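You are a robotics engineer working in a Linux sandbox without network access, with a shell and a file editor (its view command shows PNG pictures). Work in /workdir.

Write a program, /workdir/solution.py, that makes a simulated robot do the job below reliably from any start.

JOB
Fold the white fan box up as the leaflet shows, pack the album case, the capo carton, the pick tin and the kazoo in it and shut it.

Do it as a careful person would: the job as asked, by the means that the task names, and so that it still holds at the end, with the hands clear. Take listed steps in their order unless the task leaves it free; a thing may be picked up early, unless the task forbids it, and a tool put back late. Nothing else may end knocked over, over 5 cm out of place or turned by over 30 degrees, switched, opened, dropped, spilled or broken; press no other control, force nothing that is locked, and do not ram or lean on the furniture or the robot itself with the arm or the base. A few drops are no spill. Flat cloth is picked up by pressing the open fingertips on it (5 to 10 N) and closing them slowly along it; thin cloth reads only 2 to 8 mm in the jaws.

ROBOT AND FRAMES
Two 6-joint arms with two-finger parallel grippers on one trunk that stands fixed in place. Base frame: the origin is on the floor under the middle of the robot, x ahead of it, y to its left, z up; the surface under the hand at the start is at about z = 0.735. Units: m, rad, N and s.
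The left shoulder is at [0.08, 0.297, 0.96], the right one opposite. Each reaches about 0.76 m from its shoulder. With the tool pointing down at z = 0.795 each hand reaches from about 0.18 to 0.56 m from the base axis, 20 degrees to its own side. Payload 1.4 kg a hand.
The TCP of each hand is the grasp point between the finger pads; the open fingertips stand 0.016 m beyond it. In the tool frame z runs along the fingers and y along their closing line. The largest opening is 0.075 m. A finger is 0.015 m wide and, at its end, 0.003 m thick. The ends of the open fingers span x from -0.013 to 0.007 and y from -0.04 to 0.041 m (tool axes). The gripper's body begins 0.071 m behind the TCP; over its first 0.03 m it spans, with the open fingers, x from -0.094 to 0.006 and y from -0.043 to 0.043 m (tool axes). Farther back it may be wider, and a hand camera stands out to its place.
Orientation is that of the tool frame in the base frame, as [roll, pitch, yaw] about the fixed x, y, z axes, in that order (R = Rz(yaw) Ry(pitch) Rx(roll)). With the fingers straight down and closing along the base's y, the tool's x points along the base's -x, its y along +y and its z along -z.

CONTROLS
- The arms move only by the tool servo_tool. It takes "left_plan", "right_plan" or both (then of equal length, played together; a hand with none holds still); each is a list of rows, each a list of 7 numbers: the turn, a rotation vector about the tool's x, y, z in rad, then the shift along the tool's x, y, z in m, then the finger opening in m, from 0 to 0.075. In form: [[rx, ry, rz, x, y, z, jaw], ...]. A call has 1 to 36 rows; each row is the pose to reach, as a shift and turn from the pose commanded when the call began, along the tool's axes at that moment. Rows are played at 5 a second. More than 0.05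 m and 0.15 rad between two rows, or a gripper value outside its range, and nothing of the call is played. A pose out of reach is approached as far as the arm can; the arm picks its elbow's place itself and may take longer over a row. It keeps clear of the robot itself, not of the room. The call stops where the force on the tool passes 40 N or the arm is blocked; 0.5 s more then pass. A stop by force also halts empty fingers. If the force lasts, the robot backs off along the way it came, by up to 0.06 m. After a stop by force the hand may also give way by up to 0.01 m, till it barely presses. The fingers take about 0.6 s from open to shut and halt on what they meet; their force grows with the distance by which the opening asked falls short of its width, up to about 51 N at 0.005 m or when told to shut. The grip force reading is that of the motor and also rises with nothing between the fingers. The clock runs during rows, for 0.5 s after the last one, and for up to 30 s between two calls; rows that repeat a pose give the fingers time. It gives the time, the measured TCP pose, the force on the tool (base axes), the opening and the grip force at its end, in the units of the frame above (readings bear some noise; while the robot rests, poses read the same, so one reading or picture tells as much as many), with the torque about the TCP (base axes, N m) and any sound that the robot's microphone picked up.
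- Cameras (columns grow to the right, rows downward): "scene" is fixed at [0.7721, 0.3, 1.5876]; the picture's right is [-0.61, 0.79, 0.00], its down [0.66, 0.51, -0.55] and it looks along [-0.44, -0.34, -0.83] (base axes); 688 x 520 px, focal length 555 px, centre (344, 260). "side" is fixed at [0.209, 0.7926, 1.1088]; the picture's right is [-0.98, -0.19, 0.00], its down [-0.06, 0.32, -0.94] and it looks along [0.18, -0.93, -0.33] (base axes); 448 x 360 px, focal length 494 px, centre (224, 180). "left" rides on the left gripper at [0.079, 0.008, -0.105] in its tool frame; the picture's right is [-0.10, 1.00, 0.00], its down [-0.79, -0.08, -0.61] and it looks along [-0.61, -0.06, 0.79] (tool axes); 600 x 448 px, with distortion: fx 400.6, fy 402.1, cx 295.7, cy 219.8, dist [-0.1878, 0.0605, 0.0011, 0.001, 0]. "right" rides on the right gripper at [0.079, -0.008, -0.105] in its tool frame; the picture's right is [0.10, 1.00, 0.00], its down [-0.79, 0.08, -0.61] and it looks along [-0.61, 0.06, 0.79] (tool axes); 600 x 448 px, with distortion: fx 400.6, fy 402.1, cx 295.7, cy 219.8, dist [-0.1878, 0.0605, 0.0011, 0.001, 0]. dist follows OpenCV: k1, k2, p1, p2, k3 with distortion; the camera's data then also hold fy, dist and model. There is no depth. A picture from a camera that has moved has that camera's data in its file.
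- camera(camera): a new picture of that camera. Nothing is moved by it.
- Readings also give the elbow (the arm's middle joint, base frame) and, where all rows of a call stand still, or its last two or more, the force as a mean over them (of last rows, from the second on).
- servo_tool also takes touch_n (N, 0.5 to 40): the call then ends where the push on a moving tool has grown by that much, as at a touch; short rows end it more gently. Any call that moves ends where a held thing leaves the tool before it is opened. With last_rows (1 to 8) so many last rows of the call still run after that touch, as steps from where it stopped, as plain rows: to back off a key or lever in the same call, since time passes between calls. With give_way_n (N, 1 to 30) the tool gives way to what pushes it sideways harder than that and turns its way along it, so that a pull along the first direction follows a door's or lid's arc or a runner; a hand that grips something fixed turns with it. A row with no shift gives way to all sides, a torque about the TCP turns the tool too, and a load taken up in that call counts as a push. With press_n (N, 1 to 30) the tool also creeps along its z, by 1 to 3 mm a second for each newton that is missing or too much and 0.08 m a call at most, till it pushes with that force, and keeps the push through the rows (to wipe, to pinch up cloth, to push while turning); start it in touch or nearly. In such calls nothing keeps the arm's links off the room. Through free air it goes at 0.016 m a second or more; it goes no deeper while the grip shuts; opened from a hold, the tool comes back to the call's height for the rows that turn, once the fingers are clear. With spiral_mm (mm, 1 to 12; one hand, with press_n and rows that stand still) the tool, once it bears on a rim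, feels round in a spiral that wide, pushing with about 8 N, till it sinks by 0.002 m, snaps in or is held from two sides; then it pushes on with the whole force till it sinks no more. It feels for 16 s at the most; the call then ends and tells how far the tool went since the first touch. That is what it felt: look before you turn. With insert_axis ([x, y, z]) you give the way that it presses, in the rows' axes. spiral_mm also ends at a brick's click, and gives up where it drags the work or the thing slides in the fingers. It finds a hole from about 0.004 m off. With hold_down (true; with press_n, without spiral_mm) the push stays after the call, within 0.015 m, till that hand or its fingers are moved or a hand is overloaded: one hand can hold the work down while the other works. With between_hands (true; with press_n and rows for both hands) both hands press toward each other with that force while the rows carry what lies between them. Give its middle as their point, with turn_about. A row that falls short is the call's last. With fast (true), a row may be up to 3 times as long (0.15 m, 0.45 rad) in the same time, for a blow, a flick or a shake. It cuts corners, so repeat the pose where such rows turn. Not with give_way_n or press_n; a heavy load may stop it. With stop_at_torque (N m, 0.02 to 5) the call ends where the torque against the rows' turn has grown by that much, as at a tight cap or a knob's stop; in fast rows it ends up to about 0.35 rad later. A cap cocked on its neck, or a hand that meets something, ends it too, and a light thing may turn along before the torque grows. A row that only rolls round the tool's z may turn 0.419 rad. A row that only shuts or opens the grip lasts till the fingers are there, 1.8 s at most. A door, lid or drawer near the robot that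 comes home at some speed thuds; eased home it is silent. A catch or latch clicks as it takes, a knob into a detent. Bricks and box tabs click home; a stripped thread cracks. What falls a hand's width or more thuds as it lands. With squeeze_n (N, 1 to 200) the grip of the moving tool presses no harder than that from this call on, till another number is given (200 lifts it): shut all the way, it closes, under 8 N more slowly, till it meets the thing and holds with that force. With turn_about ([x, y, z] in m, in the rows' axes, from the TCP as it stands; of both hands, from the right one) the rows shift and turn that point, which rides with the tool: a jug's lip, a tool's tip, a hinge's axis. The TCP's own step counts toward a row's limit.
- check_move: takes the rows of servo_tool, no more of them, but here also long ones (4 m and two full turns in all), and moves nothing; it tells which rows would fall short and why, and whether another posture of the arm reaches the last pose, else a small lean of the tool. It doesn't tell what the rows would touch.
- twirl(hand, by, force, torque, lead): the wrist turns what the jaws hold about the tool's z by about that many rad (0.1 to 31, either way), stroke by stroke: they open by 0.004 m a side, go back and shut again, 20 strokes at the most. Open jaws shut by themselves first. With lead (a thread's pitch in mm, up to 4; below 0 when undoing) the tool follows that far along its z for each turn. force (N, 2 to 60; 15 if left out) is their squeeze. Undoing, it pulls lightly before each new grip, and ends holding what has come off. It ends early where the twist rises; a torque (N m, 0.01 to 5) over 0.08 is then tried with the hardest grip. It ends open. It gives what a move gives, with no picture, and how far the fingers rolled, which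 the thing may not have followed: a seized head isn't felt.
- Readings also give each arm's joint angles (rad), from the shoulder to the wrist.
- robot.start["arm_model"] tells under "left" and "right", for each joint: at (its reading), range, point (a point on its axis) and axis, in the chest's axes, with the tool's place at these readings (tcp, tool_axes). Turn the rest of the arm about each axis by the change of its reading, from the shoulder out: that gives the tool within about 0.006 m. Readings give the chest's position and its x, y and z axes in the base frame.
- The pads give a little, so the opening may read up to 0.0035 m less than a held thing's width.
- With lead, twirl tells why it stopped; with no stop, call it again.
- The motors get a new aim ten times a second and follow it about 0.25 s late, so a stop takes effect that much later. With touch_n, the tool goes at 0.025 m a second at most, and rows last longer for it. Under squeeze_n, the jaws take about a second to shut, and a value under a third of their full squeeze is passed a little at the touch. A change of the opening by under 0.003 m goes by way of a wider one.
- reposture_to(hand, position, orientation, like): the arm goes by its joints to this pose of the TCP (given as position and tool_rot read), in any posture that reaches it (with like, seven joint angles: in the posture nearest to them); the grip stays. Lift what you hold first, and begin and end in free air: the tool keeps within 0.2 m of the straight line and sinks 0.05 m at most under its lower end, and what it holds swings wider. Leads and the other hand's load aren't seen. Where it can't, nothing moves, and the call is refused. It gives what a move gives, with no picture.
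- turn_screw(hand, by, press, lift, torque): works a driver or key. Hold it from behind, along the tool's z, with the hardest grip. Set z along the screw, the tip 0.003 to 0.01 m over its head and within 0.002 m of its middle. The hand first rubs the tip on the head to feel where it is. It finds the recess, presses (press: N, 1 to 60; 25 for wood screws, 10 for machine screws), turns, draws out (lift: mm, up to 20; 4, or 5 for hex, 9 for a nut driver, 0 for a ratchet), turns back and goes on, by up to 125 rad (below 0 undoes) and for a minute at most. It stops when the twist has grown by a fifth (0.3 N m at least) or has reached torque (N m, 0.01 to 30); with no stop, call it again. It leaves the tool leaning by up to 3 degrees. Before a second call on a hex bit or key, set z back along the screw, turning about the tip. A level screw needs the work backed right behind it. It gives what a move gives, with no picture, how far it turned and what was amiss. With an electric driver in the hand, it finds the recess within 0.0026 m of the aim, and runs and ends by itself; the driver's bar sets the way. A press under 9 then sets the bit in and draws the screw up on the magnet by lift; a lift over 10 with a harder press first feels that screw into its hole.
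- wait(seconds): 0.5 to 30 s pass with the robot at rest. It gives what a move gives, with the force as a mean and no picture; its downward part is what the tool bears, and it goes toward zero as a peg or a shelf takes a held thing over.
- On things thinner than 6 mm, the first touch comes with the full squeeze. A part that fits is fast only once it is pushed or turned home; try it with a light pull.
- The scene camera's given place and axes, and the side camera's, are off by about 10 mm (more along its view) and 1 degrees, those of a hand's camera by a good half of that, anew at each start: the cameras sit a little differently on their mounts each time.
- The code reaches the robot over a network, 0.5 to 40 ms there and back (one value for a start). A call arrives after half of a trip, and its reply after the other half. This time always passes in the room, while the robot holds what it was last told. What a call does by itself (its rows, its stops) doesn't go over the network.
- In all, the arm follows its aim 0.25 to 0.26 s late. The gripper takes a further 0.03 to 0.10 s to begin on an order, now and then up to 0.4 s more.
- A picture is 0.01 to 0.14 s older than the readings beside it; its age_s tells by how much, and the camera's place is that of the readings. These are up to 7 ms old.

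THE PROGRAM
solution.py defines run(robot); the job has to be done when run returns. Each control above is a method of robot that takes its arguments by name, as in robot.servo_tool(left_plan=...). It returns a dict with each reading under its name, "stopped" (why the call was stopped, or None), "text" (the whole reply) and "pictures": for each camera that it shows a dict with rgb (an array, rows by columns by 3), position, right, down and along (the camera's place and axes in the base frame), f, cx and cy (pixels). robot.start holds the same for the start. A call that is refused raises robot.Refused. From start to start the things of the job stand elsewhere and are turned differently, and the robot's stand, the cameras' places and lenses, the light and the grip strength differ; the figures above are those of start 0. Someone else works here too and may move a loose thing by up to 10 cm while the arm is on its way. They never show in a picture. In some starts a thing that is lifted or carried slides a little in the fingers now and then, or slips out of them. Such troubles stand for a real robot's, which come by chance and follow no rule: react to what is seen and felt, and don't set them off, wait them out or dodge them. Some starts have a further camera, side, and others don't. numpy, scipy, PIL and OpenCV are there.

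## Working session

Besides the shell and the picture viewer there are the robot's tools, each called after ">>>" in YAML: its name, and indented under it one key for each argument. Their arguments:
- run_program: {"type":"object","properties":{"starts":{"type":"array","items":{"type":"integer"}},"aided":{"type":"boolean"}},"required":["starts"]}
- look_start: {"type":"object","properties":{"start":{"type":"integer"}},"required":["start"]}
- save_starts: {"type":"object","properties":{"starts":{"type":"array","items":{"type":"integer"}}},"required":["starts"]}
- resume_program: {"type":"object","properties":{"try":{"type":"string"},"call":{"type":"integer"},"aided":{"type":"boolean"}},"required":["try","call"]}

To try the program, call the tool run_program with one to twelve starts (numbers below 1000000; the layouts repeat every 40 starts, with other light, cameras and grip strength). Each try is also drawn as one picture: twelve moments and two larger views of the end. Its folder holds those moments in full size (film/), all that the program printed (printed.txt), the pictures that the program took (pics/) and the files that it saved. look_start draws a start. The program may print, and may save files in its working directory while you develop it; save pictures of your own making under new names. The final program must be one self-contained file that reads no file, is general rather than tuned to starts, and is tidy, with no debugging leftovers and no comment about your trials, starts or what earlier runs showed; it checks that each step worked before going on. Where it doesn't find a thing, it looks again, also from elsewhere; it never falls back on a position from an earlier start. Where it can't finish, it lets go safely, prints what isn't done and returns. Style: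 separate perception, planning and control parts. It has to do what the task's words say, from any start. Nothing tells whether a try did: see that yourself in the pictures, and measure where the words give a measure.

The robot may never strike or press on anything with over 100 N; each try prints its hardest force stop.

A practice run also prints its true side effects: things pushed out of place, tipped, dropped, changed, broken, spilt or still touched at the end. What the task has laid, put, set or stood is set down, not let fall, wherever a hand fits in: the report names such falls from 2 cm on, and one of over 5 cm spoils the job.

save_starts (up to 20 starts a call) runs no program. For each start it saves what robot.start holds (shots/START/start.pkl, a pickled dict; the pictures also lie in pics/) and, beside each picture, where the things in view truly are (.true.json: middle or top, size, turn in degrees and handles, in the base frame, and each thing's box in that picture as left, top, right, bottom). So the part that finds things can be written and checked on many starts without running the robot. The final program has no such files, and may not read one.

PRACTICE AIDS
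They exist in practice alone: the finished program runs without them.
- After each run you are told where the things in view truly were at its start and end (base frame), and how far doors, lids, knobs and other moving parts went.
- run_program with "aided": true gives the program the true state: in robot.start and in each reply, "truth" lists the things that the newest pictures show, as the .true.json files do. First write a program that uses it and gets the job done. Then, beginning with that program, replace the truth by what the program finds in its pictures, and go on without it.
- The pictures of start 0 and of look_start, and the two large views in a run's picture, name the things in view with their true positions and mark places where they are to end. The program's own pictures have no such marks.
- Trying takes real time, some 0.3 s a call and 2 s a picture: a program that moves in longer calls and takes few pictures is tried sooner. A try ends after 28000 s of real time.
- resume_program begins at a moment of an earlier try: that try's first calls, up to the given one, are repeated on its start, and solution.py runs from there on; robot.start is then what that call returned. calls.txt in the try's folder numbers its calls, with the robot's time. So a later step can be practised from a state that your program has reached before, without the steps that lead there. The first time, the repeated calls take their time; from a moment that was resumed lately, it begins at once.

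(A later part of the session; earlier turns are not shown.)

```bash
cd /workdir; python3 -c "
import json,pickle,numpy as np
names=set()
for i in range(40):
    T={}
    for c in ['scene','left','right','side']:
        try:
            for t in json.load(open(f'shots/{i}/pics/000_{c}.true.json'))['things']: T[t['name']]=t
        except Exception as e: pass
    names|=set(T)
    s=pickle.load(open(f'shots/{i}/start.pkl','rb'))
    b=T['white fan box']; g=T.get('goods board',{'centre':[0,0],'yaw':0})
    print(i,b['centre'],b['yaw'],'| brd',g['centre'][:2],g['yaw'],'|',' '.join(f\"{n[:2]} {T[n]['centre'][0]:.2f},{T[n]['centre'][1]:.2f},{T[n]['yaw']:.0f}\" for n in ['pick tin','album case','capo carton','kazoo'] if n in T), 'cam',np.round(s['pictures']['scene']['position'],1))
print(names)
"
```

```text
0 [0.335, -0.064, 0.736] -172.0 | brd [0.39, 0.259] -82.0 | pi 0.28,0.24,-87 al 0.36,0.26,-84 ca 0.43,0.27,-81 ka 0.50,0.27,-86 cam [0.8 0.3 1.6]
1 [0.456, -0.089, 0.736] -164.0 | brd [0.441, 0.252] -83.0 | pi 0.33,0.24,-87 al 0.41,0.25,-84 ca 0.48,0.26,-81 ka 0.55,0.27,-87 cam [ 0.1 -0.8  1.3]
2 [0.492, -0.147, 0.736] -147.0 | brd [0.54, 0.22] -90.0 | pi 0.43,0.22,-95 al 0.51,0.22,-91 ca 0.58,0.22,-88 ka 0.65,0.22,-94 cam [ 0.2 -1.1  1.5]
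3 [0.347, -0.075, 0.736] 145.0 | brd [0.393, 0.22] -87.0 | pi 0.28,0.21,-91 al 0.36,0.22,-88 ca 0.43,0.22,-85 ka 0.50,0.23,-91 cam [ 0.4 -0.7  1.5]
4 [0.381, -0.185, 0.736] 138.0 | brd [0.39, 0.17] -90.0 | pi 0.28,0.17,-95 al 0.36,0.17,-91 ca 0.43,0.17,-88 ka 0.50,0.17,-94 cam [-0.5 -1.1  1.9]
5 [0.381, -0.148, 0.736] -152.0 | brd [0, 0] 0 | pi 0.28,0.17,-95 al 0.36,0.17,-91 ca 0.43,0.17,-88 ka 0.50,0.17,-94 cam [ 0.1 -1.1  1.6]
6 [0.452, -0.175, 0.736] -179.0 | brd [0, 0] 0 | pi 0.33,0.12,-95 al 0.41,0.12,-91 ca 0.48,0.12,-88 ka 0.55,0.12,-94 cam [ 0.1 -0.8  1.4]
7 [0.314, -0.117, 0.736] 173.0 | brd [0.339, 0.187] -85.0 | pi 0.23,0.18,-90 al 0.30,0.18,-87 ca 0.38,0.19,-84 ka 0.45,0.20,-89 cam [ 0.3 -0.8  1.4]
8 [0.394, -0.214, 0.736] 145.0 | brd [0, 0] 0 | pi 0.28,0.08,-88 al 0.36,0.09,-85 ca 0.43,0.10,-82 ka 0.50,0.10,-88 cam [-0.4 -0.7  1.8]
9 [0.396, -0.139, 0.736] -170.0 | brd [0.44, 0.27] -90.0 | pi 0.33,0.27,-94 al 0.41,0.27,-91 ca 0.48,0.27,-88 ka 0.55,0.27,-94 cam [ 0.5 -0.7  1.5]
10 [0.348, -0.158, 0.736] 162.0 | brd [0.392, 0.158] -91.0 | pi 0.28,0.16,-95 al 0.36,0.16,-92 ca 0.43,0.16,-89 ka 0.50,0.16,-95 cam [ 0.1 -1.1  1.6]
11 [0.35, -0.082, 0.736] -161.0 | brd [0.34, 0.27] -90.0 | pi 0.23,0.27,-95 al 0.31,0.27,-91 ca 0.38,0.27,-88 ka 0.45,0.27,-94 cam [ 0.7 -0.5  1.6]
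12 [0.397, -0.303, 0.736] 154.0 | brd [0, 0] 0 | pi 0.33,0.09,-97 al 0.41,0.09,-93 ca 0.48,0.09,-90 ka 0.55,0.09,-96 cam [ 0.5 -0.9  1.6]
13 [0.327, -0.197, 0.736] 156.0 | brd [0.39, 0.124] -92.0 | pi 0.28,0.13,-96 al 0.36,0.12,-93 ca 0.43,0.12,-90 ka 0.50,0.12,-96 cam [-0.1 -0.8  1.4]
14 [0.475, -0.268, 0.736] 155.0 | brd [0, 0] 0 | pi 0.33,0.06,-92 al 0.41,0.06,-89 ca 0.48,0.07,-86 ka 0.55,0.07,-92 cam [-0.3 -1.3  1.9]
15 [0.286, -0.248, 0.736] -178.0 | brd [0.341, 0.141] -89.0 | pi 0.23,0.14,-93 al 0.31,0.14,-90 ca 0.38,0.14,-87 ka 0.45,0.14,-93 cam [0.8 0.2 1.6]
16 [0.382, -0.21, 0.736] -179.0 | brd [0.389, 0.106] -90.0 | pi 0.28,0.11,-95 al 0.35,0.11,-92 ca 0.43,0.11,-89 ka 0.50,0.10,-94 cam [ 0.4 -0.9  1.4]
17 [0.53, -0.114, 0.736] 158.0 | brd [0.49, 0.22] -90.0 | pi 0.38,0.22,-95 al 0.46,0.22,-91 ca 0.53,0.22,-88 ka 0.60,0.22,-94 cam [ 0.1 -1.   1.6]
18 [0.465, -0.143, 0.736] 151.0 | brd [0.439, 0.271] -88.0 | pi 0.33,0.27,-92 al 0.41,0.27,-89 ca 0.48,0.27,-86 ka 0.55,0.28,-92 cam [ 0.6 -0.8  1.5]
19 [0.471, -0.325, 0.736] 173.0 | brd [0.543, 0.092] -97.0 | pi 0.43,0.11,-102 al 0.51,0.10,-98 ca 0.58,0.09,-95 ka 0.65,0.08,-101 cam [ 0.5 -0.8  1.6]
20 [0.436, -0.204, 0.736] -168.0 | brd [0, 0] 0 | pi 0.28,0.14,-87 al 0.36,0.15,-83 ca 0.43,0.16,-80 ka 0.50,0.17,-86 cam [-0.  -1.4  1.9]
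21 [0.341, -0.051, 0.736] 176.0 | brd [0.39, 0.271] -92.0 | pi 0.28,0.28,-96 al 0.36,0.27,-93 ca 0.43,0.27,-90 ka 0.50,0.27,-96 cam [ 0.7 -0.3  1.6]
22 [0.362, -0.142, 0.736] 177.0 | brd [0.389, 0.199] -94.0 | pi 0.28,0.21,-99 al 0.35,0.20,-95 ca 0.43,0.20,-92 ka 0.50,0.19,-98 cam [ 0.1 -0.7  1.4]
23 [0.415, -0.066, 0.736] -179.0 | brd [0.443, 0.236] -85.0 | pi 0.33,0.23,-89 al 0.41,0.23,-86 ca 0.48,0.24,-83 ka 0.55,0.25,-89 cam [0.7 0.3 1.6]
24 [0.421, -0.135, 0.736] -173.0 | brd [0.39, 0.22] -90.0 | pi 0.28,0.22,-95 al 0.36,0.22,-91 ca 0.43,0.22,-88 ka 0.50,0.22,-94 cam [ 0.  -0.7  1.4]
25 [0.37, -0.101, 0.736] 132.0 | brd [0.391, 0.241] -95.0 | pi 0.28,0.25,-100 al 0.36,0.24,-97 ca 0.43,0.24,-94 ka 0.50,0.23,-99 cam [ 0.2 -0.7  1.6]
26 [0.32, -0.114, 0.736] 172.0 | brd [0.34, 0.22] -90.0 | pi 0.23,0.22,-94 al 0.31,0.22,-91 ca 0.38,0.22,-88 ka 0.45,0.22,-94 cam [ 0.1 -0.7  1.4]
27 [0.404, -0.273, 0.736] 180.0 | brd [0.44, 0.07] -90.0 | pi 0.33,0.07,-95 al 0.41,0.07,-91 ca 0.48,0.07,-88 ka 0.55,0.07,-94 cam [ 0.3 -0.8  1.5]
28 [0.494, -0.272, 0.736] 157.0 | brd [0, 0] 0 | pi 0.38,0.07,-90 al 0.46,0.08,-86 ca 0.53,0.09,-83 ka 0.60,0.09,-89 cam [0.1 0.7 2. ]
29 [0.489, -0.236, 0.736] -158.0 | brd [0.443, 0.242] -84.0 | pi 0.33,0.23,-89 al 0.41,0.24,-85 ca 0.48,0.25,-82 ka 0.56,0.25,-88 cam [ 0.3 -0.7  1.6]
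30 [0.28, -0.201, 0.736] -171.0 | brd [0.34, 0.17] -90.0 | pi 0.23,0.17,-94 al 0.31,0.17,-91 ca 0.38,0.17,-88 ka 0.45,0.17,-94 cam [0.7 0.2 1.6]
31 [0.349, -0.185, 0.736] 157.0 | brd [0.39, 0.17] -90.0 | pi 0.28,0.17,-95 al 0.36,0.17,-91 ca 0.43,0.17,-88 ka 0.50,0.17,-94 cam [ 0.1 -0.9  1.3]
32 [0.333, -0.164, 0.736] -162.0 | brd [0.393, 0.151] -96.0 | pi 0.28,0.16,-100 al 0.36,0.15,-97 ca 0.43,0.15,-94 ka 0.50,0.14,-100 cam [-0.5 -1.3  1.7]
33 [0.477, -0.2, 0.736] 148.0 | brd [0.44, 0.22] -90.0 | pi 0.33,0.22,-95 al 0.41,0.22,-91 ca 0.48,0.22,-88 ka 0.55,0.22,-94 cam [ 0.1 -0.8  1.5]
34 [0.543, -0.138, 0.736] 151.0 | brd [0, 0] 0 | pi 0.38,0.22,-95 al 0.46,0.22,-91 ca 0.53,0.22,-88 ka 0.60,0.22,-94 cam [ 0.2 -0.8  1.4]
35 [0.555, -0.207, 0.736] 151.0 | brd [0.542, 0.195] -83.0 | pi 0.43,0.18,-88 al 0.51,0.19,-85 ca 0.58,0.20,-82 ka 0.65,0.21,-87 cam [ 0.4 -0.8  1.5]
36 [0.423, -0.185, 0.736] 156.0 | brd [0.49, 0.17] -90.0 | pi 0.38,0.17,-94 al 0.46,0.17,-91 ca 0.53,0.17,-88 ka 0.60,0.17,-94 cam [ 0.3 -0.9  1.4]
37 [0.423, -0.205, 0.736] -163.0 | brd [0, 0] 0 | pi 0.33,0.17,-95 al 0.41,0.17,-91 ca 0.48,0.17,-88 ka 0.55,0.17,-94 cam [0.4 0.7 1.6]
38 [0.382, -0.326, 0.736] -174.0 | brd [0, 0] 0 | pi 0.28,0.06,-89 al 0.36,0.07,-85 ca 0.43,0.08,-82 ka 0.50,0.08,-88 cam [ 0.  -0.7  1.6]
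39 [0.321, -0.197, 0.736] -180.0 | brd [0.34, 0.17] -90.0 | pi 0.23,0.17,-95 al 0.31,0.17,-91 ca 0.38,0.17,-88 ka 0.45,0.17,-94 cam [0.8 0.4 1.5]
{'white fan box left front ear', 'white fan box lid', 'capo carton', 'album case', 'white fan box right side', 'white fan box inner wall', 'white fan box front wall', 'white fan box right front ear', 'white fan box inside', 'goods board', 'white fan box left back ear', 'white fan box wall top', 'kazoo', 'white fan box right lid wing', 'white fan box left side', 'white fan box', 'white fan box right back ear', 'white fan box lid flap', 'white fan box back wall', 'pick tin'}
```

```bash
cd /workdir; python3 -c "
import cv2, numpy as np
im=cv2.imread('shots/6/pics/000_scene.png')
src=np.float32([[448,5],[683,110],[557,318],[372,168]])
dst=np.float32([[0,0],[1400,0],[1400,1100],[0,1100]])
cv2.imwrite('dev/v/a.png',cv2.warpPerspective(im,cv2.getPerspectiveTransform(src,dst),(1400,1100),flags=cv2.INTER_CUBIC))
"; python3 - <<'E'
import json
for i in [6,16,27]:
    T={}
    for c in ['scene','left','right','side']:
        for t in json.load(open(f'/workdir/shots/{i}/pics/000_{c}.true.json'))['things']: T[t['name']]=t
    if i!=27: 
        print(i,len(T)); 
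    for n,t in T.items():
        t.pop('box',None)
        if i==27 or 'lid' in n: print(t)
E
```

```text
6 16
{'name': 'white fan box right lid wing', 'centre': [0.35, -0.392, 0.736], 'handles': [[0.334, -0.405, 0.736]], 'moves': 'turns', 'axis': [-0.02, 1.0, 0.0], 'pivot': [0.37, -0.389, 0.736], 'now': 0.0, 'shut_open': [90.0, 0.0]}
16 16
{'name': 'white fan box', 'centre': [0.404, -0.273, 0.736], 'size': [0.183, 0.163, 0.003], 'yaw': 180.0, 'tilt': 0, 'foot_top_z': [0.735, 0.738]}
{'name': 'album case', 'centre': [0.406, 0.07, 0.754], 'size': [0.08, 0.044, 0.02], 'yaw': -91.0, 'tilt': 0, 'foot_top_z': [0.744, 0.764]}
{'name': 'white fan box inside', 'top': [0.404, -0.274, 0.738], 'size': [0.156, 0.126], 'yaw': 180.0}
{'name': 'capo carton', 'centre': [0.482, 0.07, 0.755], 'size': [0.095, 0.04, 0.022], 'yaw': -88.0, 'tilt': 0, 'foot_top_z': [0.744, 0.766]}
{'name': 'pick tin', 'centre': [0.328, 0.07, 0.753], 'size': [0.062, 0.046, 0.018], 'yaw': -95.0, 'tilt': 0, 'foot_top_z': [0.744, 0.762]}
{'name': 'kazoo', 'centre': [0.552, 0.07, 0.756], 'size': [0.114, 0.024, 0.024], 'yaw': -94.0, 'tilt': 0, 'foot_top_z': [0.744, 0.768]}
{'name': 'white fan box front wall', 'centre': [0.404, -0.164, 0.736], 'moves': 'turns', 'axis': [1.0, -0.01, 0.0], 'pivot': [0.404, -0.191, 0.736], 'now': -0.0, 'shut_open': [90.0, 0.0]}
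{'name': 'white fan box right front ear', 'centre': [0.286, -0.165, 0.736], 'handles': [[0.291, -0.142, 0.736]], 'moves': 'turns', 'axis': [1.0, -0.01, 0.0], 'pivot': [0.285, -0.194, 0.736], 'now': -0.0, 'shut_open': [90.0, 0.0]}
{'name': 'white fan box wall top', 'centre': [0.404, -0.135, 0.736], 'moves': 'turns', 'axis': [1.0, -0.01, 0.0], 'pivot': [0.404, -0.138, 0.736], 'now': -0.0, 'shut_open': [90.0, 0.0]}
{'name': 'goods board', 'centre': [0.44, 0.07, 0.739], 'size': [0.17, 0.3, 0.009], 'yaw': -90.0, 'tilt': 0, 'foot_top_z': [0.735, 0.744]}
{'name': 'white fan box right side', 'centre': [0.285, -0.272, 0.736], 'moves': 'turns', 'axis': [0.01, 1.0, 0.0], 'pivot': [0.312, -0.272, 0.736], 'now': 0.0, 'shut_open': [90.0, 0.0]}
{'name': 'white fan box inner wall', 'centre': [0.405, -0.105, 0.736], 'handles': [[0.405, -0.087, 0.736]], 'moves': 'turns', 'axis': [1.0, -0.01, 0.0], 'pivot': [0.404, -0.131, 0.736], 'now': -0.0, 'shut_open': [90.0, 0.0]}
{'name': 'white fan box left front ear', 'centre': [0.522, -0.166, 0.736], 'handles': [[0.512, -0.143, 0.736]], 'moves': 'turns', 'axis': [1.0, -0.01, 0.0], 'pivot': [0.523, -0.195, 0.736], 'now': -0.0, 'shut_open': [90.0, 0.0]}
{'name': 'white fan box left side', 'centre': [0.522, -0.273, 0.736], 'moves': 'turns', 'axis': [-0.01, -1.0, 0.0], 'pivot': [0.495, -0.273, 0.736], 'now': 0.0, 'shut_open': [90.0, 0.0]}
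{'name': 'white fan box right back ear', 'centre': [0.285, -0.38, 0.736], 'handles': [[0.289, -0.402, 0.736]], 'moves': 'turns', 'axis': [-1.0, 0.01, 0.0], 'pivot': [0.284, -0.35, 0.736], 'now': 0.0, 'shut_open': [90.0, 0.0]}
{'name': 'white fan box back wall', 'centre': [0.403, -0.381, 0.736], 'moves': 'turns', 'axis': [-1.0, 0.01, 0.0], 'pivot': [0.403, -0.354, 0.736], 'now': -0.0, 'shut_open': [90.0, 0.0]}
```

View /workdir/dev/v/a.png

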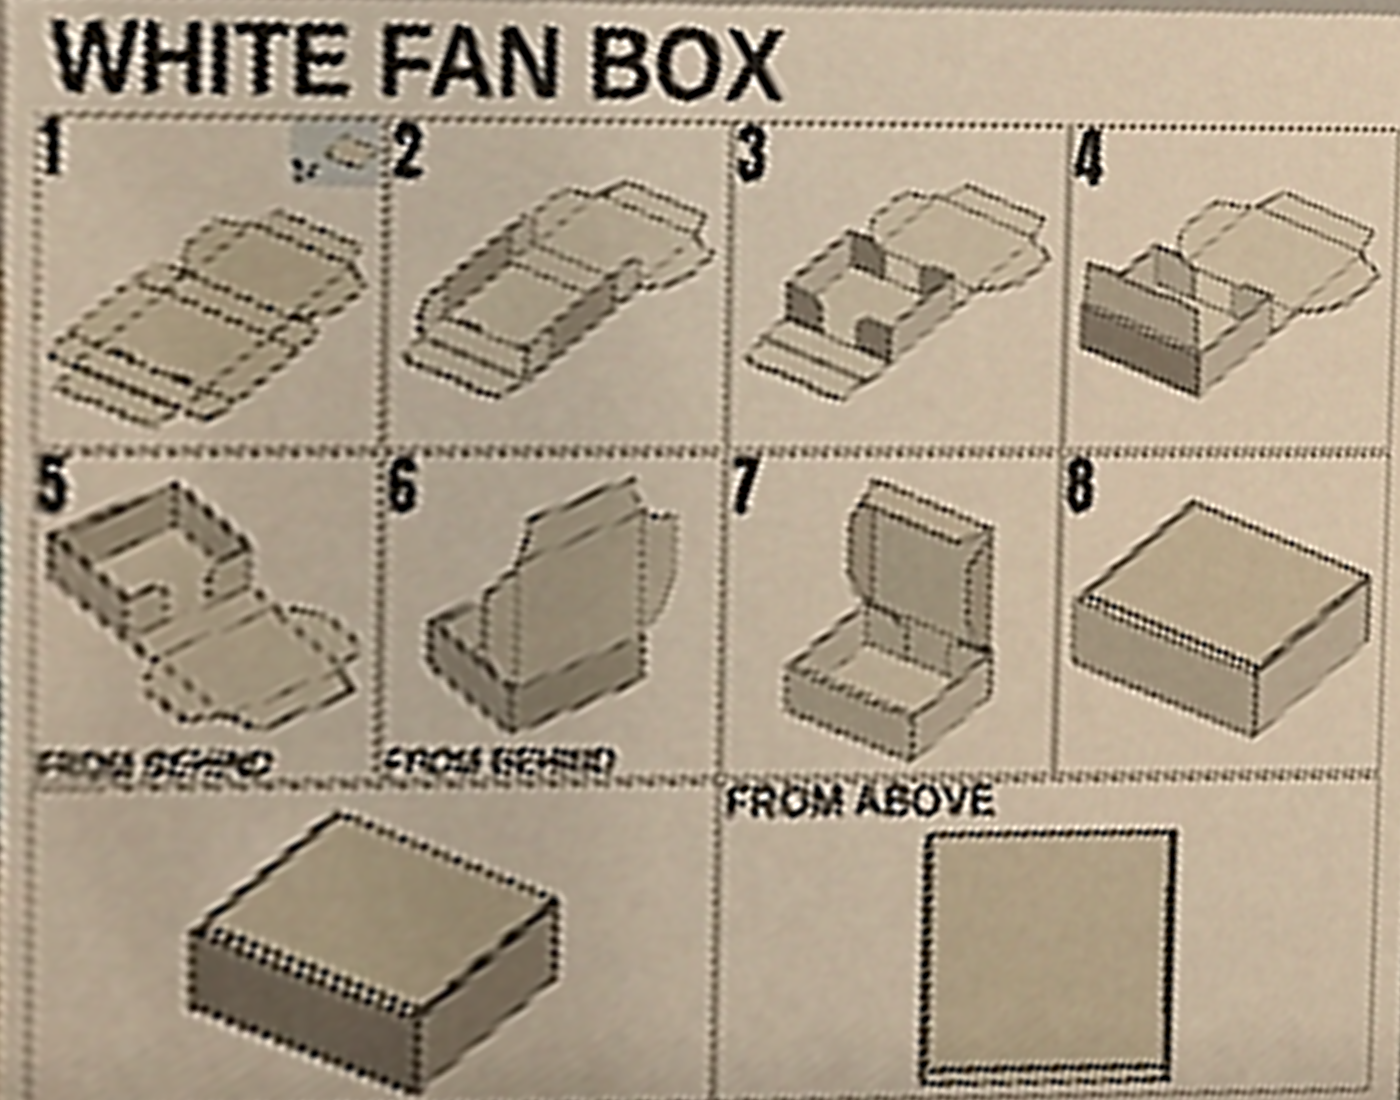

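```bash
cd /workdir; which gcc g++ cc clang; python3 -m pip list 2>/dev/null | head -40
cat > solution.py <<'E'
import os, sys, time, json
import numpy as np
def show(r):
    print({k:v for k,v in r.items() if k not in ('pictures','text','truth','arm_model')}, list(r.get('pictures',{})))
def run(robot):
    print(os.getcwd(), os.listdir('.'), [a for a in dir(robot) if not a.startswith('_')])
    print(json.dumps(robot.start.get('truth'))[:6000])
    t=time.time()
    r=robot.servo_tool(right_plan=[[0,0,0,0,0,0.01*k,0.075] for k in range(1,6)])
    print(time.time()-t); print(r['text']); show(r)
    print(json.dumps(r.get('truth'))[:1500])
    t=time.time()
    r=robot.camera(camera='right')
    print(time.time()-t); print(r['text']); show(r)
    print(json.dumps(r.get('truth'))[:1500])
    r=robot.check_move(right_plan=[[0,0,0,0,0,0.5,0.075]])
    print(r)
    r=robot.wait(seconds=0.5); print(r['text'])
    print(json.dumps(r.get('truth'))[:500])
E
```

```text
which: no gcc in (/usr/local/sbin:/usr/local/bin:/usr/sbin:/usr/bin:/sbin:/bin)
which: no g++ in (/usr/local/sbin:/usr/local/bin:/usr/sbin:/usr/bin:/sbin:/bin)
which: no cc in (/usr/local/sbin:/usr/local/bin:/usr/sbin:/usr/bin:/sbin:/bin)
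which: no clang in (/usr/local/sbin:/usr/local/bin:/usr/sbin:/usr/bin:/sbin:/bin)
```

>>> run_program:
  starts: [0]
  aided: true

```text
start 0: the program ran to its end; ended at 3 s after 4 calls; force stops 0; side effects: none; picture: runs/003_start0/film.png
truly, at the start (base frame, m): white fan box middle [0.335, -0.064, 0.736], turned -172.0 degrees; album case middle [0.357, 0.255, 0.754], turned -84.0 degrees; white fan box inside top [0.335, -0.066, 0.738], turned -172.0 degrees; capo carton middle [0.432, 0.265, 0.755], turned -81.0 degrees; pick tin middle [0.279, 0.245, 0.753], turned -87.0 degrees; kazoo middle [0.501, 0.274, 0.756], turned -86.0 degrees; white fan box right side middle [0.218, -0.081, 0.736], turned to 0.0 degrees (shut 90.0, open 0.0); white fan box front wall middle [0.32, 0.043, 0.736], turned to -0.0 degrees (shut 90.0, open 0.0); white fan box right front ear middle [0.203, 0.026, 0.736], turned to -0.0 degrees (shut 90.0, open 0.0); white fan box wall top middle [0.316, 0.073, 0.736], turned to -0.0 degrees (shut 90.0, open 0.0); white fan box inner wall middle [0.312, 0.102, 0.736], turned to 0.0 degrees (shut 90.0, open 0.0); white fan box right back ear middle [0.233, -0.187, 0.736], turned to 0.0 degrees (shut 90.0, open 0.0); white fan box back wall middle [0.35, -0.171, 0.736], turned to -0.0 degrees (shut 90.0, open 0.0); white fan box left side middle [0.452, -0.048, 0.736], turned to 0.0 degrees (shut 90.0, open 0.0); white fan box left front ear middle [0.437, 0.059, 0.736], turned to -0.0 degrees (shut 90.0, open 0.0); goods board middle [0.39, 0.259, 0.739], turned -82.0 degrees
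truly, at the end (base frame, m): white fan box middle [0.335, -0.064, 0.736], turned -172.0 degrees; album case middle [0.357, 0.255, 0.754], turned -84.0 degrees; white fan box inside top [0.335, -0.066, 0.738], turned -172.0 degrees; capo carton middle [0.432, 0.265, 0.755], turned -81.0 degrees; pick tin middle [0.279, 0.245, 0.753], turned -87.0 degrees; kazoo middle [0.501, 0.274, 0.756], turned -86.0 degrees; white fan box right side middle [0.218, -0.081, 0.736], turned to 0.0 degrees (shut 90.0, open 0.0); white fan box front wall middle [0.32, 0.043, 0.736], turned to -0.0 degrees (shut 90.0, open 0.0); white fan box right front ear middle [0.203, 0.026, 0.736], turned to -0.0 degrees (shut 90.0, open 0.0); white fan box wall top middle [0.316, 0.073, 0.736], turned to -0.0 degrees (shut 90.0, open 0.0); white fan box inner wall middle [0.312, 0.102, 0.736], turned to 0.0 degrees (shut 90.0, open 0.0); white fan box back wall middle [0.35, -0.171, 0.736], turned to -0.0 degrees (shut 90.0, open 0.0); white fan box right back ear middle [0.233, -0.187, 0.736], turned to 0.0 degrees (shut 90.0, open 0.0); white fan box left side middle [0.452, -0.048, 0.736], turned to 0.0 degrees (shut 90.0, open 0.0); white fan box left front ear middle [0.437, 0.059, 0.736], turned to -0.0 degrees (shut 90.0, open 0.0); white fan box left back ear middle [0.467, -0.154, 0.736], turned to 0.0 degrees (shut 90.0, open 0.0)
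truly, parts that move: white fan box right side turns from 90 (shut) to 0 (open) degrees: 0 at the start, 0 to 0 on the way, 0 at the end; white fan box front wall turns from 90 (shut) to 0 (open) degrees: -0 at the start, -0 to -0 on the way, -0 at the end; white fan box right front ear turns from 90 (shut) to 0 (open) degrees: -0 at the start, -0 to -0 on the way, -0 at the end; white fan box wall top turns from 90 (shut) to 0 (open) degrees: -0 at the start, -0 to -0 on the way, -0 at the end; white fan box inner wall turns from 90 (shut) to 0 (open) degrees: 0 at the start, 0 to 0 on the way, 0 at the end; white fan box right back ear turns from 90 (shut) to 0 (open) degrees: 0 at the start, 0 to 0 on the way, 0 at the end; white fan box back wall turns from 90 (shut) to 0 (open) degrees: -0 at the start, -0 to -0 on the way, -0 at the end; white fan box left side turns from 90 (shut) to 0 (open) degrees: 0 at the start, 0 to 0 on the way, 0 at the end
6], 'handles': [[0.31, 0.12, 0.736]], 'moves': 'turns', 'axis': [0.99, 0.14, 0.0], 'pivot': [0.316, 0.076, 0.736], 'now': 0.0, 'shut_open': [90.0, 0.0]}, {'name': 'white fan box back wall', 'centre': [0.35, -0.171, 0.736], 'moves': 'turns', 'axis': [-0.99, -0.14, 0.0], 'pivot': [0.346, -0.145, 0.736], 'now': -0.0, 'shut_open': [90.0, 0.0]}, {'name': 'white fan box right back ear', 'centre': [0.233, -0.187, 0.736], 'handles': [[0.24, -0.209, 0.736]], 'moves': 'turns', 'axis': [-0.99, -0.14, 0.0], 'pivot': [0.228, -0.158, 0.736], 'now': 0.0, 'shut_open': [90.0, 0.0]}, {'name': 'white fan box left side', 'centre': [0.452, -0.048, 0.736], 'moves': 'turns', 'axis': [0.14, -0.99, 0.0], 'pivot': [0.426, -0.052, 0.736], 'now': 0.0, 'shut_open': [90.0, 0.0]}, {'name': 'white fan box left front ear', 'centre': [0.437, 0.059, 0.736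], 'handles': [[0.424, 0.08, 0.736]], 'moves': 'turns', 'axis': [0.99, 0.14, 0.0], 'pivot': [0.442, 0.03, 0.736], 'now': -0.0, 'shut_open': [90.0, 0.0]}, {'name': 'white fan box left back ear', 'centre': [0.467, -0.154, 0.736], 'handles': [[0.46, -0.178, 0.736]], 'moves': 'turns', 'axis': [-0.99, -0.14, 0.0], 'pivot': [0.464, -0.125, 0.736], 'now': 0.0, 'shut_open': [90.0, 0.0]}], 'pictures': {}}
time: 2.6
left_position: [0.3062, 0.2483, 1.0222]
left_tool_rot: [-3.131, 0.005, 3.138]
left_contact_force: [0.1, 0.1, 0.4]
left_mean force: [-0.15, 0.03, -0.3]
left_moment: [0.06, 0.0, 0.01]
left_width: 0.0751
left_grip_force: 0.1
left_joint angles: [0.171, 0.091, 0.0, 1.56, 1.484, 1.562, 0.168]
left_elbow: [0.103, 0.2919, 1.2231]
right_position: [0.2715, -0.0278, 0.9046]
right_tool_rot: [3.123, 0.007, -3.138]
right_contact_force: [-0.5, 0.0, 0.2]
right_mean force: [0.32, -0.25, 0.6]
right_moment: [-0.01, 0.02, 0.02]
right_width: 0.0751
right_grip_force: 0.1
right_joint angles: [0.813, 0.403, 0.0, 1.639, 1.08, 1.562, 0.81]
right_elbow: [0.145, -0.21, 1.203]
chest position: [0.0, 0.0001, 0.96]
chest axes: [[1.0, 0.0, 0.0], [0.0, 1.0, 0.0], [0.0, 0.0, 1.0]]
[{"name": "white fan box", "centre": [0.335, -0.064, 0.736], "size": [0.183, 0.163, 0.003], "yaw": -172.0, "tilt": 0, "foot_top_z": [0.735, 0.738]}, {"name": "album case", "centre": [0.357, 0.255, 0.754], "size": [0.08, 0.044, 0.02], "yaw": -84.0, "tilt": 0, "foot_top_z": [0.744, 0.764]}, {"name": "white fan box inside", "top": [0.335, -0.066, 0.738], "size": [0.156, 0.126], "yaw": -172.0}, {"name": "capo carton", "centre": [0.432, 0.265, 0.755], "size": [0.095, 0.04, 0.022], "yaw": -81.0, "tilt
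```

```bash
cd /workdir; ls -R runs | head -40; cut -c1-700 runs/003_start0/printed.txt | grep -v "^left\|^right\|^chest"; cat runs/003_start0/calls.txt | cut -c1-300
```

```text
runs:
003_start0

runs/003_start0:
calls.txt
film
film.png
pics
printed.txt
solution.py

runs/003_start0/film:
00_0s.png
01_0s.png
02_0s.png
03_0s.png
04_0s.png
05_0s.png
06_3s.png
07_3s.png
08_3s.png
09_3s.png
10_3s.png
11_3s.png

runs/003_start0/pics:
000_left.json
000_left.png
000_right.json
000_right.png
000_scene.json
000_scene.png
000_side.json
000_side.png
002_right.json
002_right.png
/workdir/runs/003_start0 ['.link', 'solution.py', 'printed.txt', 'pics'] ['Refused', 'start']
[{"name": "white fan box", "centre": [0.335, -0.064, 0.736], "size": [0.183, 0.163, 0.003], "yaw": -172.0, "tilt": 0, "foot_top_z": [0.735, 0.738]}, {"name": "album case", "centre": [0.357, 0.255, 0.754], "size": [0.08, 0.044, 0.02], "yaw": -84.0, "tilt": 0, "foot_top_z": [0.744, 0.764]}, {"name": "white fan box inside", "top": [0.335, -0.066, 0.738], "size": [0.156, 0.126], "yaw": -172.0}, {"name": "capo carton", "centre": [0.432, 0.265, 0.755], "size": [0.095, 0.04, 0.022], "yaw": -81.0, "tilt": 0, "foot_top_z": [0.744, 0.766]}, {"name": "pick tin", "centre": [0.279, 0.245, 0.753], "size": [0.062, 0.046, 0.018], "yaw": -87.0, "tilt": 0, "foot_top_z": [0.744, 0.762]}, {"name": "kazoo", "cen
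1.3254172801971436
time: 1.6
{'stopped': None, 'time': 1.6, 'left_position': [0.3062, 0.2484, 1.0222], 'left_tool_rot': [-3.131, 0.005, 3.138], 'left_contact_force': [0.2, 0.5, 0.7], 'left_moment': [0.01, 0.02, 0.04], 'left_width': 0.0751, 'left_grip_force': 0.0, 'left_joint angles': [0.171, 0.091, 0.0, 1.56, 1.484, 1.562, 0.168], 'left_elbow': [0.103, 0.2919, 1.2231], 'right_position': [0.2719, -0.0282, 0.9045], 'right_tool_rot': [3.123, 0.007, -3.138], 'right_contact_force': [0.5, 1.0, 1.6], 'right_moment': [-0.06, 0.04, -0.01], 'right_width': 0.0751, 'right_grip_force': 0.0, 'right_joint angles': [0.812, 0.403, 0.0, 1.639, 1.08, 1.562, 0.81], 'right_elbow': [0.145, -0.21, 1.203], "right joints allow a turn about the 
[{"name": "white fan box", "centre": [0.335, -0.064, 0.736], "size": [0.183, 0.163, 0.003], "yaw": -172.0, "tilt": 0, "foot_top_z": [0.735, 0.738]}, {"name": "album case", "centre": [0.357, 0.255, 0.754], "size": [0.08, 0.044, 0.02], "yaw": -84.0, "tilt": 0, "foot_top_z": [0.744, 0.764]}, {"name": "white fan box inside", "top": [0.335, -0.066, 0.738], "size": [0.156, 0.126], "yaw": -172.0}, {"name": "capo carton", "centre": [0.432, 0.265, 0.755], "size": [0.095, 0.04, 0.022], "yaw": -81.0, "tilt": 0, "foot_top_z": [0.744, 0.766]}, {"name": "pick tin", "centre": [0.279, 0.245, 0.753], "size": [0.062, 0.046, 0.018], "yaw": -87.0, "tilt": 0, "foot_top_z": [0.744, 0.762]}, {"name": "kazoo", "cen
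0.9902925491333008
taken
{'stopped': None, 'taken': ''} ['right']
[{"name": "white fan box", "centre": [0.335, -0.064, 0.736], "size": [0.183, 0.163, 0.003], "yaw": -172.0, "tilt": 0, "foot_top_z": [0.735, 0.738]}, {"name": "album case", "centre": [0.357, 0.255, 0.754], "size": [0.08, 0.044, 0.02], "yaw": -84.0, "tilt": 0, "foot_top_z": [0.744, 0.764]}, {"name": "white fan box inside", "top": [0.335, -0.066, 0.738], "size": [0.156, 0.126], "yaw": -172.0}, {"name": "capo carton", "centre": [0.432, 0.265, 0.755], "size": [0.095, 0.04, 0.022], "yaw": -81.0, "tilt": 0, "foot_top_z": [0.744, 0.766]}, {"name": "pick tin", "centre": [0.279, 0.245, 0.753], "size": [0.062, 0.046, 0.018], "yaw": -87.0, "tilt": 0, "foot_top_z": [0.744, 0.762]}, {"name": "kazoo", "cen
{'stopped': None, 'text': 'every row is in reach', 'every row is in reach': '', 'truth': [{'name': 'white fan box', 'centre': [0.335, -0.064, 0.736], 'size': [0.183, 0.163, 0.003], 'yaw': -172.0, 'tilt': 0, 'foot_top_z': [0.735, 0.738]}, {'name': 'album case', 'centre': [0.357, 0.255, 0.754], 'size': [0.08, 0.044, 0.02], 'yaw': -84.0, 'tilt': 0, 'foot_top_z': [0.744, 0.764]}, {'name': 'white fan box inside', 'top': [0.335, -0.066, 0.738], 'size': [0.156, 0.126], 'yaw': -172.0}, {'name': 'capo carton', 'centre': [0.432, 0.265, 0.755], 'size': [0.095, 0.04, 0.022], 'yaw': -81.0, 'tilt': 0, 'foot_top_z': [0.744, 0.766]}, {'name': 'pick tin', 'centre': [0.279, 0.245, 0.753], 'size': [0.062, 0.04
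time: 2.6
[{"name": "white fan box", "centre": [0.335, -0.064, 0.736], "size": [0.183, 0.163, 0.003], "yaw": -172.0, "tilt": 0, "foot_top_z": [0.735, 0.738]}, {"name": "album case", "centre": [0.357, 0.255, 0.754], "size": [0.08, 0.044, 0.02], "yaw": -84.0, "tilt": 0, "foot_top_z": [0.744, 0.764]}, {"name": "white fan box inside", "top": [0.335, -0.066, 0.738], "size": [0.156, 0.126], "yaw": -172.0}, {"name": "capo carton", "centre": [0.432, 0.265, 0.755], "size": [0.095, 0.04, 0.022], "yaw": -81.0, "tilt
1 1.6 s servo_tool
2 1.6 s camera
3 1.6 s check_move
4 2.6 s wait
```

```bash
cd /workdir; grep -n "allow" runs/003_start0/printed.txt | cut -c1-200 | head -3; grep "allow" runs/003_start0/printed.txt | tail -1 | cut -c600-1300; python3 -c "
import cv2, numpy as np
print(cv2.imread('runs/003_start0/film/00_0s.png').shape, cv2.imread('runs/003_start0/film.png').shape)
ims=[cv2.imread(f'shots/{i}/pics/000_side.png') for i in range(12)]
cv2.imwrite('dev/v/a.png',np.vstack([np.hstack(ims[r*4:r*4+4]) for r in range(3)]))
"
```

```text
21:right joints allow a turn about the tool's z of: [1.222, -2.967]
24:{'stopped': None, 'time': 1.6, 'left_position': [0.3062, 0.2484, 1.0222], 'left_tool_rot': [-3.131, 0.005, 3.138], 'left_contact_force': [0.2, 0.5, 0.7], 'left_moment': [0.01, 0.02, 0.04], 'left_wi
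.639, 1.08, 1.562, 0.81], 'right_elbow': [0.145, -0.21, 1.203], "right joints allow a turn about the tool's z of": [1.222, -2.967], 'chest position': [0.0, 0.0001, 0.96], 'chest axes': [[1.0, 0.0, 0.0], [0.0, 1.0, 0.0], [0.0, 0.0, 1.0]]} []
(400, 640, 3) (1000, 1280, 3)
```

View /workdir/dev/v/a.png

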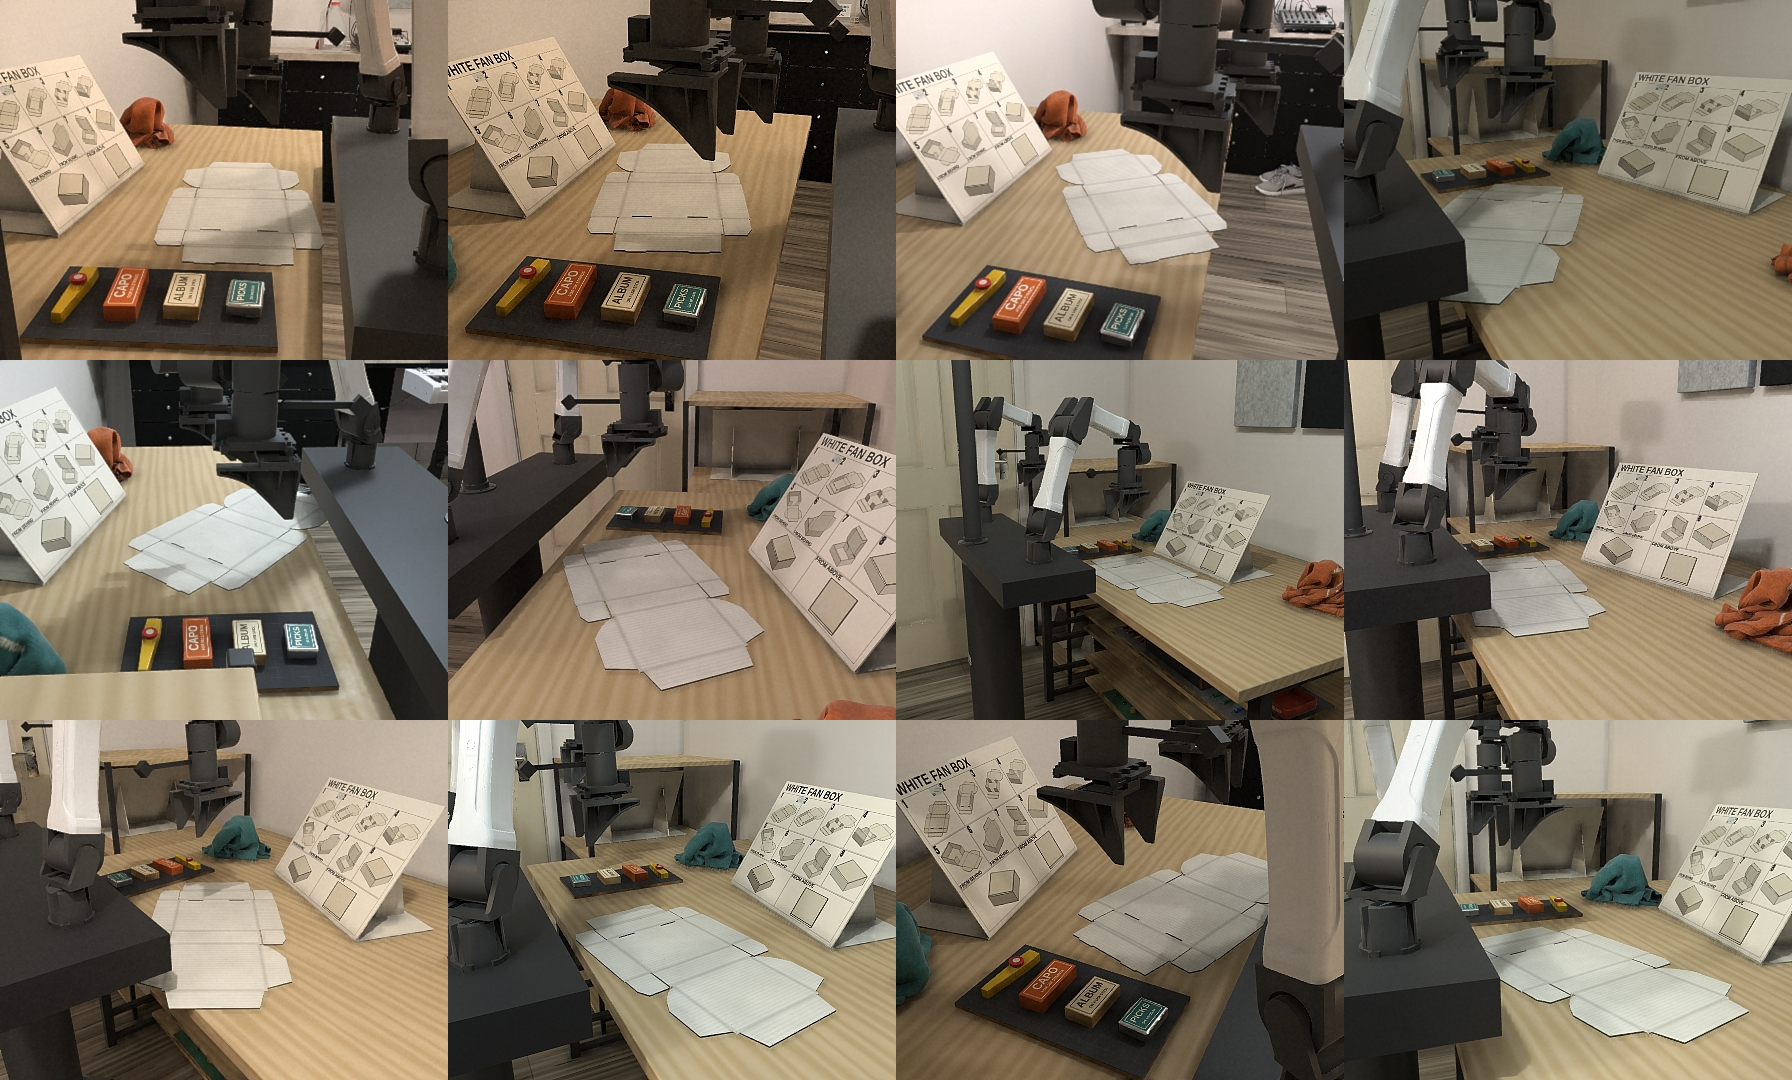

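```bash
cd /workdir; cat > dev/kin.py <<'E'
import numpy as np
from scipy.spatial.transform import Rotation as Rot
BASE_X, BASE_Y, SH_Z, SH_R = 0.06, 0.3, 0.96, 0.02
UPPER, FORE, FORE_OFF, WRIST, TOOL_Z, TOOL_X = 0.264, 0.245, 0.06, 0.0737, 0.1668, 0.044
LO=np.array([-2.583,-1.536,0.035,-1.536,0.035,-2.059]); HI=np.array([3.019,2.059,3.054,1.536,3.107,2.059])
SGN={'left':1.0,'right':-1.0}
def rv(v): return Rot.from_rotvec(v).as_matrix()
def vr(R): return Rot.from_matrix(R).as_rotvec()
def rpy(a): return Rot.from_euler('xyz',a).as_matrix()
def unit(v):
    v=np.asarray(v,float); return v/np.linalg.norm(v)
def T(R,p):
    M=np.eye(4); M[:3,:3]=R; M[:3,3]=p; return M
def inv(M): return T(M[:3,:3].T,-M[:3,:3].T@M[:3,3])
X,Y,Z=np.eye(3)
DOWN=np.diag([-1.,1,-1])
def fk(side,q,full=False):
    s=SGN[side]; psi=-s*q[0]
    r=np.array([np.cos(psi),np.sin(psi),0]); a=np.cross(Z,r)
    d=lambda t: np.sin(t)*r+np.cos(t)*Z
    b=np.array([BASE_X,s*BASE_Y,SH_Z]); sh=b+SH_R*r
    el=sh+UPPER*d(q[1]); t=q[1]+q[2]
    w=el+FORE*d(t)+FORE_OFF*d(t-np.pi/2); t+=q[3]
    c=w+WRIST*d(t)
    ax6=s*d(t-np.pi/2)
    R=np.column_stack([np.cross(a,d(t)),a,d(t)])
    R=rv(ax6*(q[4]-np.pi/2))@R
    R=R@rv(-s*Z*q[5])
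    p=c+R@[TOOL_X,0,TOOL_Z]
    if full: return T(R,p),[b,sh,el,w,c,c],[-s*Z,a,a,a,ax6,-s*R[:,2]]
    return T(R,p)
def ik(side,M):
    s=SGN[side]; R=M[:3,:3]; c=M[:3,3]-R@[TOOL_X,0,TOOL_Z]
    psi=np.arctan2(c[1]-s*BASE_Y,c[0]-BASE_X)
    r=np.array([np.cos(psi),np.sin(psi),0]); a=np.cross(Z,r)
    z=R[:,2]; t=np.arctan2(z@r,z[2])%(2*np.pi)
    d=np.sin(t)*r+np.cos(t)*Z
    q5=np.pi/2+s*np.arcsin(np.clip(z@a,-1,1))
    R0=rv(s*(-np.cos(t)*r+np.sin(t)*Z)*(q5-np.pi/2))@np.column_stack([np.cross(a,d),a,d])
    q6=-s*np.arctan2(R[:,0]@R0[:,1],R[:,0]@R0[:,0])
    w=c-WRIST*d-np.array([BASE_X,s*BASE_Y,SH_Z])-SH_R*r
    L=np.hypot(w@r,w[2]); F=np.hypot(FORE,FORE_OFF)
    cs=(L*L-UPPER**2-F*F)/(2*UPPER*F)
    over=max(0,cs-1)
    e=np.arccos(np.clip(cs,-1,1))
    q2=np.arctan2(w@r,w[2])-np.arctan2(F*np.sin(e),UPPER+F*np.cos(e))
    q3=e+np.arctan2(FORE_OFF,FORE)
    q=np.array([-s*psi,q2,q3,t-q2-q3,q5,q6])
    margin=min((q-LO).min(),(HI-q).min(),e-0.25-over)
    return q,margin
def q6(r,side): return np.delete(np.array(r[side+'_joint angles']),2)
def pose(r,side): return T(rpy(r[side+'_tool_rot']),r[side+'_position'])
E
python3 - <<'E'
import sys; sys.path.insert(0,'/workdir/dev')
from kin import *
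import pickle
np.set_printoptions(precision=4,suppress=True,linewidth=150)
for i in range(0,40,5):
    s=pickle.load(open(f'/workdir/shots/{i}/start.pkl','rb'))
    for side in ['left','right']:
        q=q6(s,side); M=fk(side,q); P=pose(s,side)
        print(i,side,(M[:3,3]-P[:3,3])*1000,vr(M[:3,:3].T@P[:3,:3]),ik(side,P)[0]-q, P[:3,3], s[side+'_tool_rot'])
E
```

```text
0 left [-0.1497  0.3556  0.1764] [0.0008 0.     0.0006] [ 0.0007  0.0006  0.     -0.0008 -0.0008  0.0001] [0.3062 0.2482 1.0222] [-3.131, 0.005, 3.138]
0 right [-0.0845 -0.004  -0.1639] [-0.0019  0.0009  0.0014] [-0.0012 -0.0006  0.0004 -0.0005 -0.002   0.0003] [ 0.2706 -0.0296  0.9488] [3.131, -0.002, -3.138]
5 left [-0.1934 -0.0275 -0.1266] [-0.0003 -0.0002  0.0014] [ 0.0006  0.0003 -0.0008  0.0003  0.0001 -0.0009] [0.2351 0.4929 1.0161] [3.128, 0.0, -3.138]
5 right [ 0.1007 -0.3164 -0.24  ] [-0.0002  0.0001  0.0004] [ 0.0007  0.0003 -0.0014  0.001  -0.0002  0.0011] [ 0.325  -0.0794  0.9487] [-3.138, 0.007, -3.135]
10 left [ 0.1406 -0.1529  0.0014] [-0.0013  0.0002 -0.0004] [ 0.0003 -0.0001  0.0001  0.0007  0.001   0.0007] [0.3047 0.1345 1.0004] [-3.131, 0.003, 3.136]
10 right [-0.0904  0.1166 -0.1552] [ 0.001  -0.0006  0.0004] [ 0.0001  0.0002 -0.001   0.001   0.0011  0.0005] [ 0.2561 -0.0988  1.0119] [-3.14, 0.011, -3.14]
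15 left [-0.4862  0.1383 -0.4366] [ 0.0016 -0.0006 -0.0004] [-0.001   0.001  -0.0031  0.0008 -0.0011 -0.0006] [0.3088 0.1328 1.0102] [3.138, 0.01, 3.14]
15 right [-0.0201  0.492  -0.0404] [ 0.0008  0.0007 -0.0006] [-0.0011  0.0001 -0.0002  0.0011  0.0004 -0.0016] [ 0.307  -0.1303  0.9875] [3.133, -0.002, -3.14]
20 left [ 0.135   0.2599 -0.0889] [0.0019 0.0014 0.0015] [ 0.0002  0.0009 -0.0012  0.0024 -0.0008 -0.0012] [0.2648 0.4646 1.006 ] [3.128, 0.0, -3.136]
20 right [ 0.2036 -0.0809 -0.3976] [-0.0017 -0.     -0.0004] [-0.0003 -0.0013  0.0001  0.0006 -0.0016 -0.0007] [ 0.35   -0.1835  0.9491] [3.131, 0.005, 3.142]
25 left [-0.2642 -0.0849 -0.6868] [-0.0005 -0.0007  0.0006] [-0.      0.0003 -0.0032  0.0022  0.0006 -0.0006] [0.3076 0.2475 0.9798] [-3.14, 0.002, 3.138]
25 right [ 0.0644  0.2197 -0.7009] [-0.0008 -0.0005  0.0014] [-0.0005 -0.0021  0.      0.0011 -0.0002  0.0009] [ 0.2728 -0.0252  0.9481] [-3.138, 0.009, -3.138]
30 left [-0.0038  0.2175  0.1025] [ 0.0003  0.0016 -0.0004] [ 0.0001  0.0015 -0.0009  0.0008 -0.0009  0.0005] [0.2784 0.1836 1.0091] [-3.131, 0.0, 3.14]
30 right [-0.0984 -0.0122 -0.3989] [ 0.001  -0.0008 -0.0006] [ 0.0005  0.0002 -0.002   0.0017  0.0013 -0.    ] [ 0.3202 -0.0907  0.9487] [3.135, 0.0, -3.138]
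35 left [-0.2949  0.2346 -0.0386] [ 0.0001 -0.0018 -0.0004] [ 0.0005 -0.0003 -0.0001 -0.0014  0.0005  0.0009] [0.3593 0.1633 0.948 ] [-3.129, 0.004, 3.14]
35 right [ 0.3714 -0.1867 -0.1586] [-0.0001  0.0017 -0.0016] [ 0.0007  0.0006 -0.0011  0.0019 -0.001  -0.0009] [ 0.3126 -0.1141  0.9685] [3.136, -0.002, -3.136]
```

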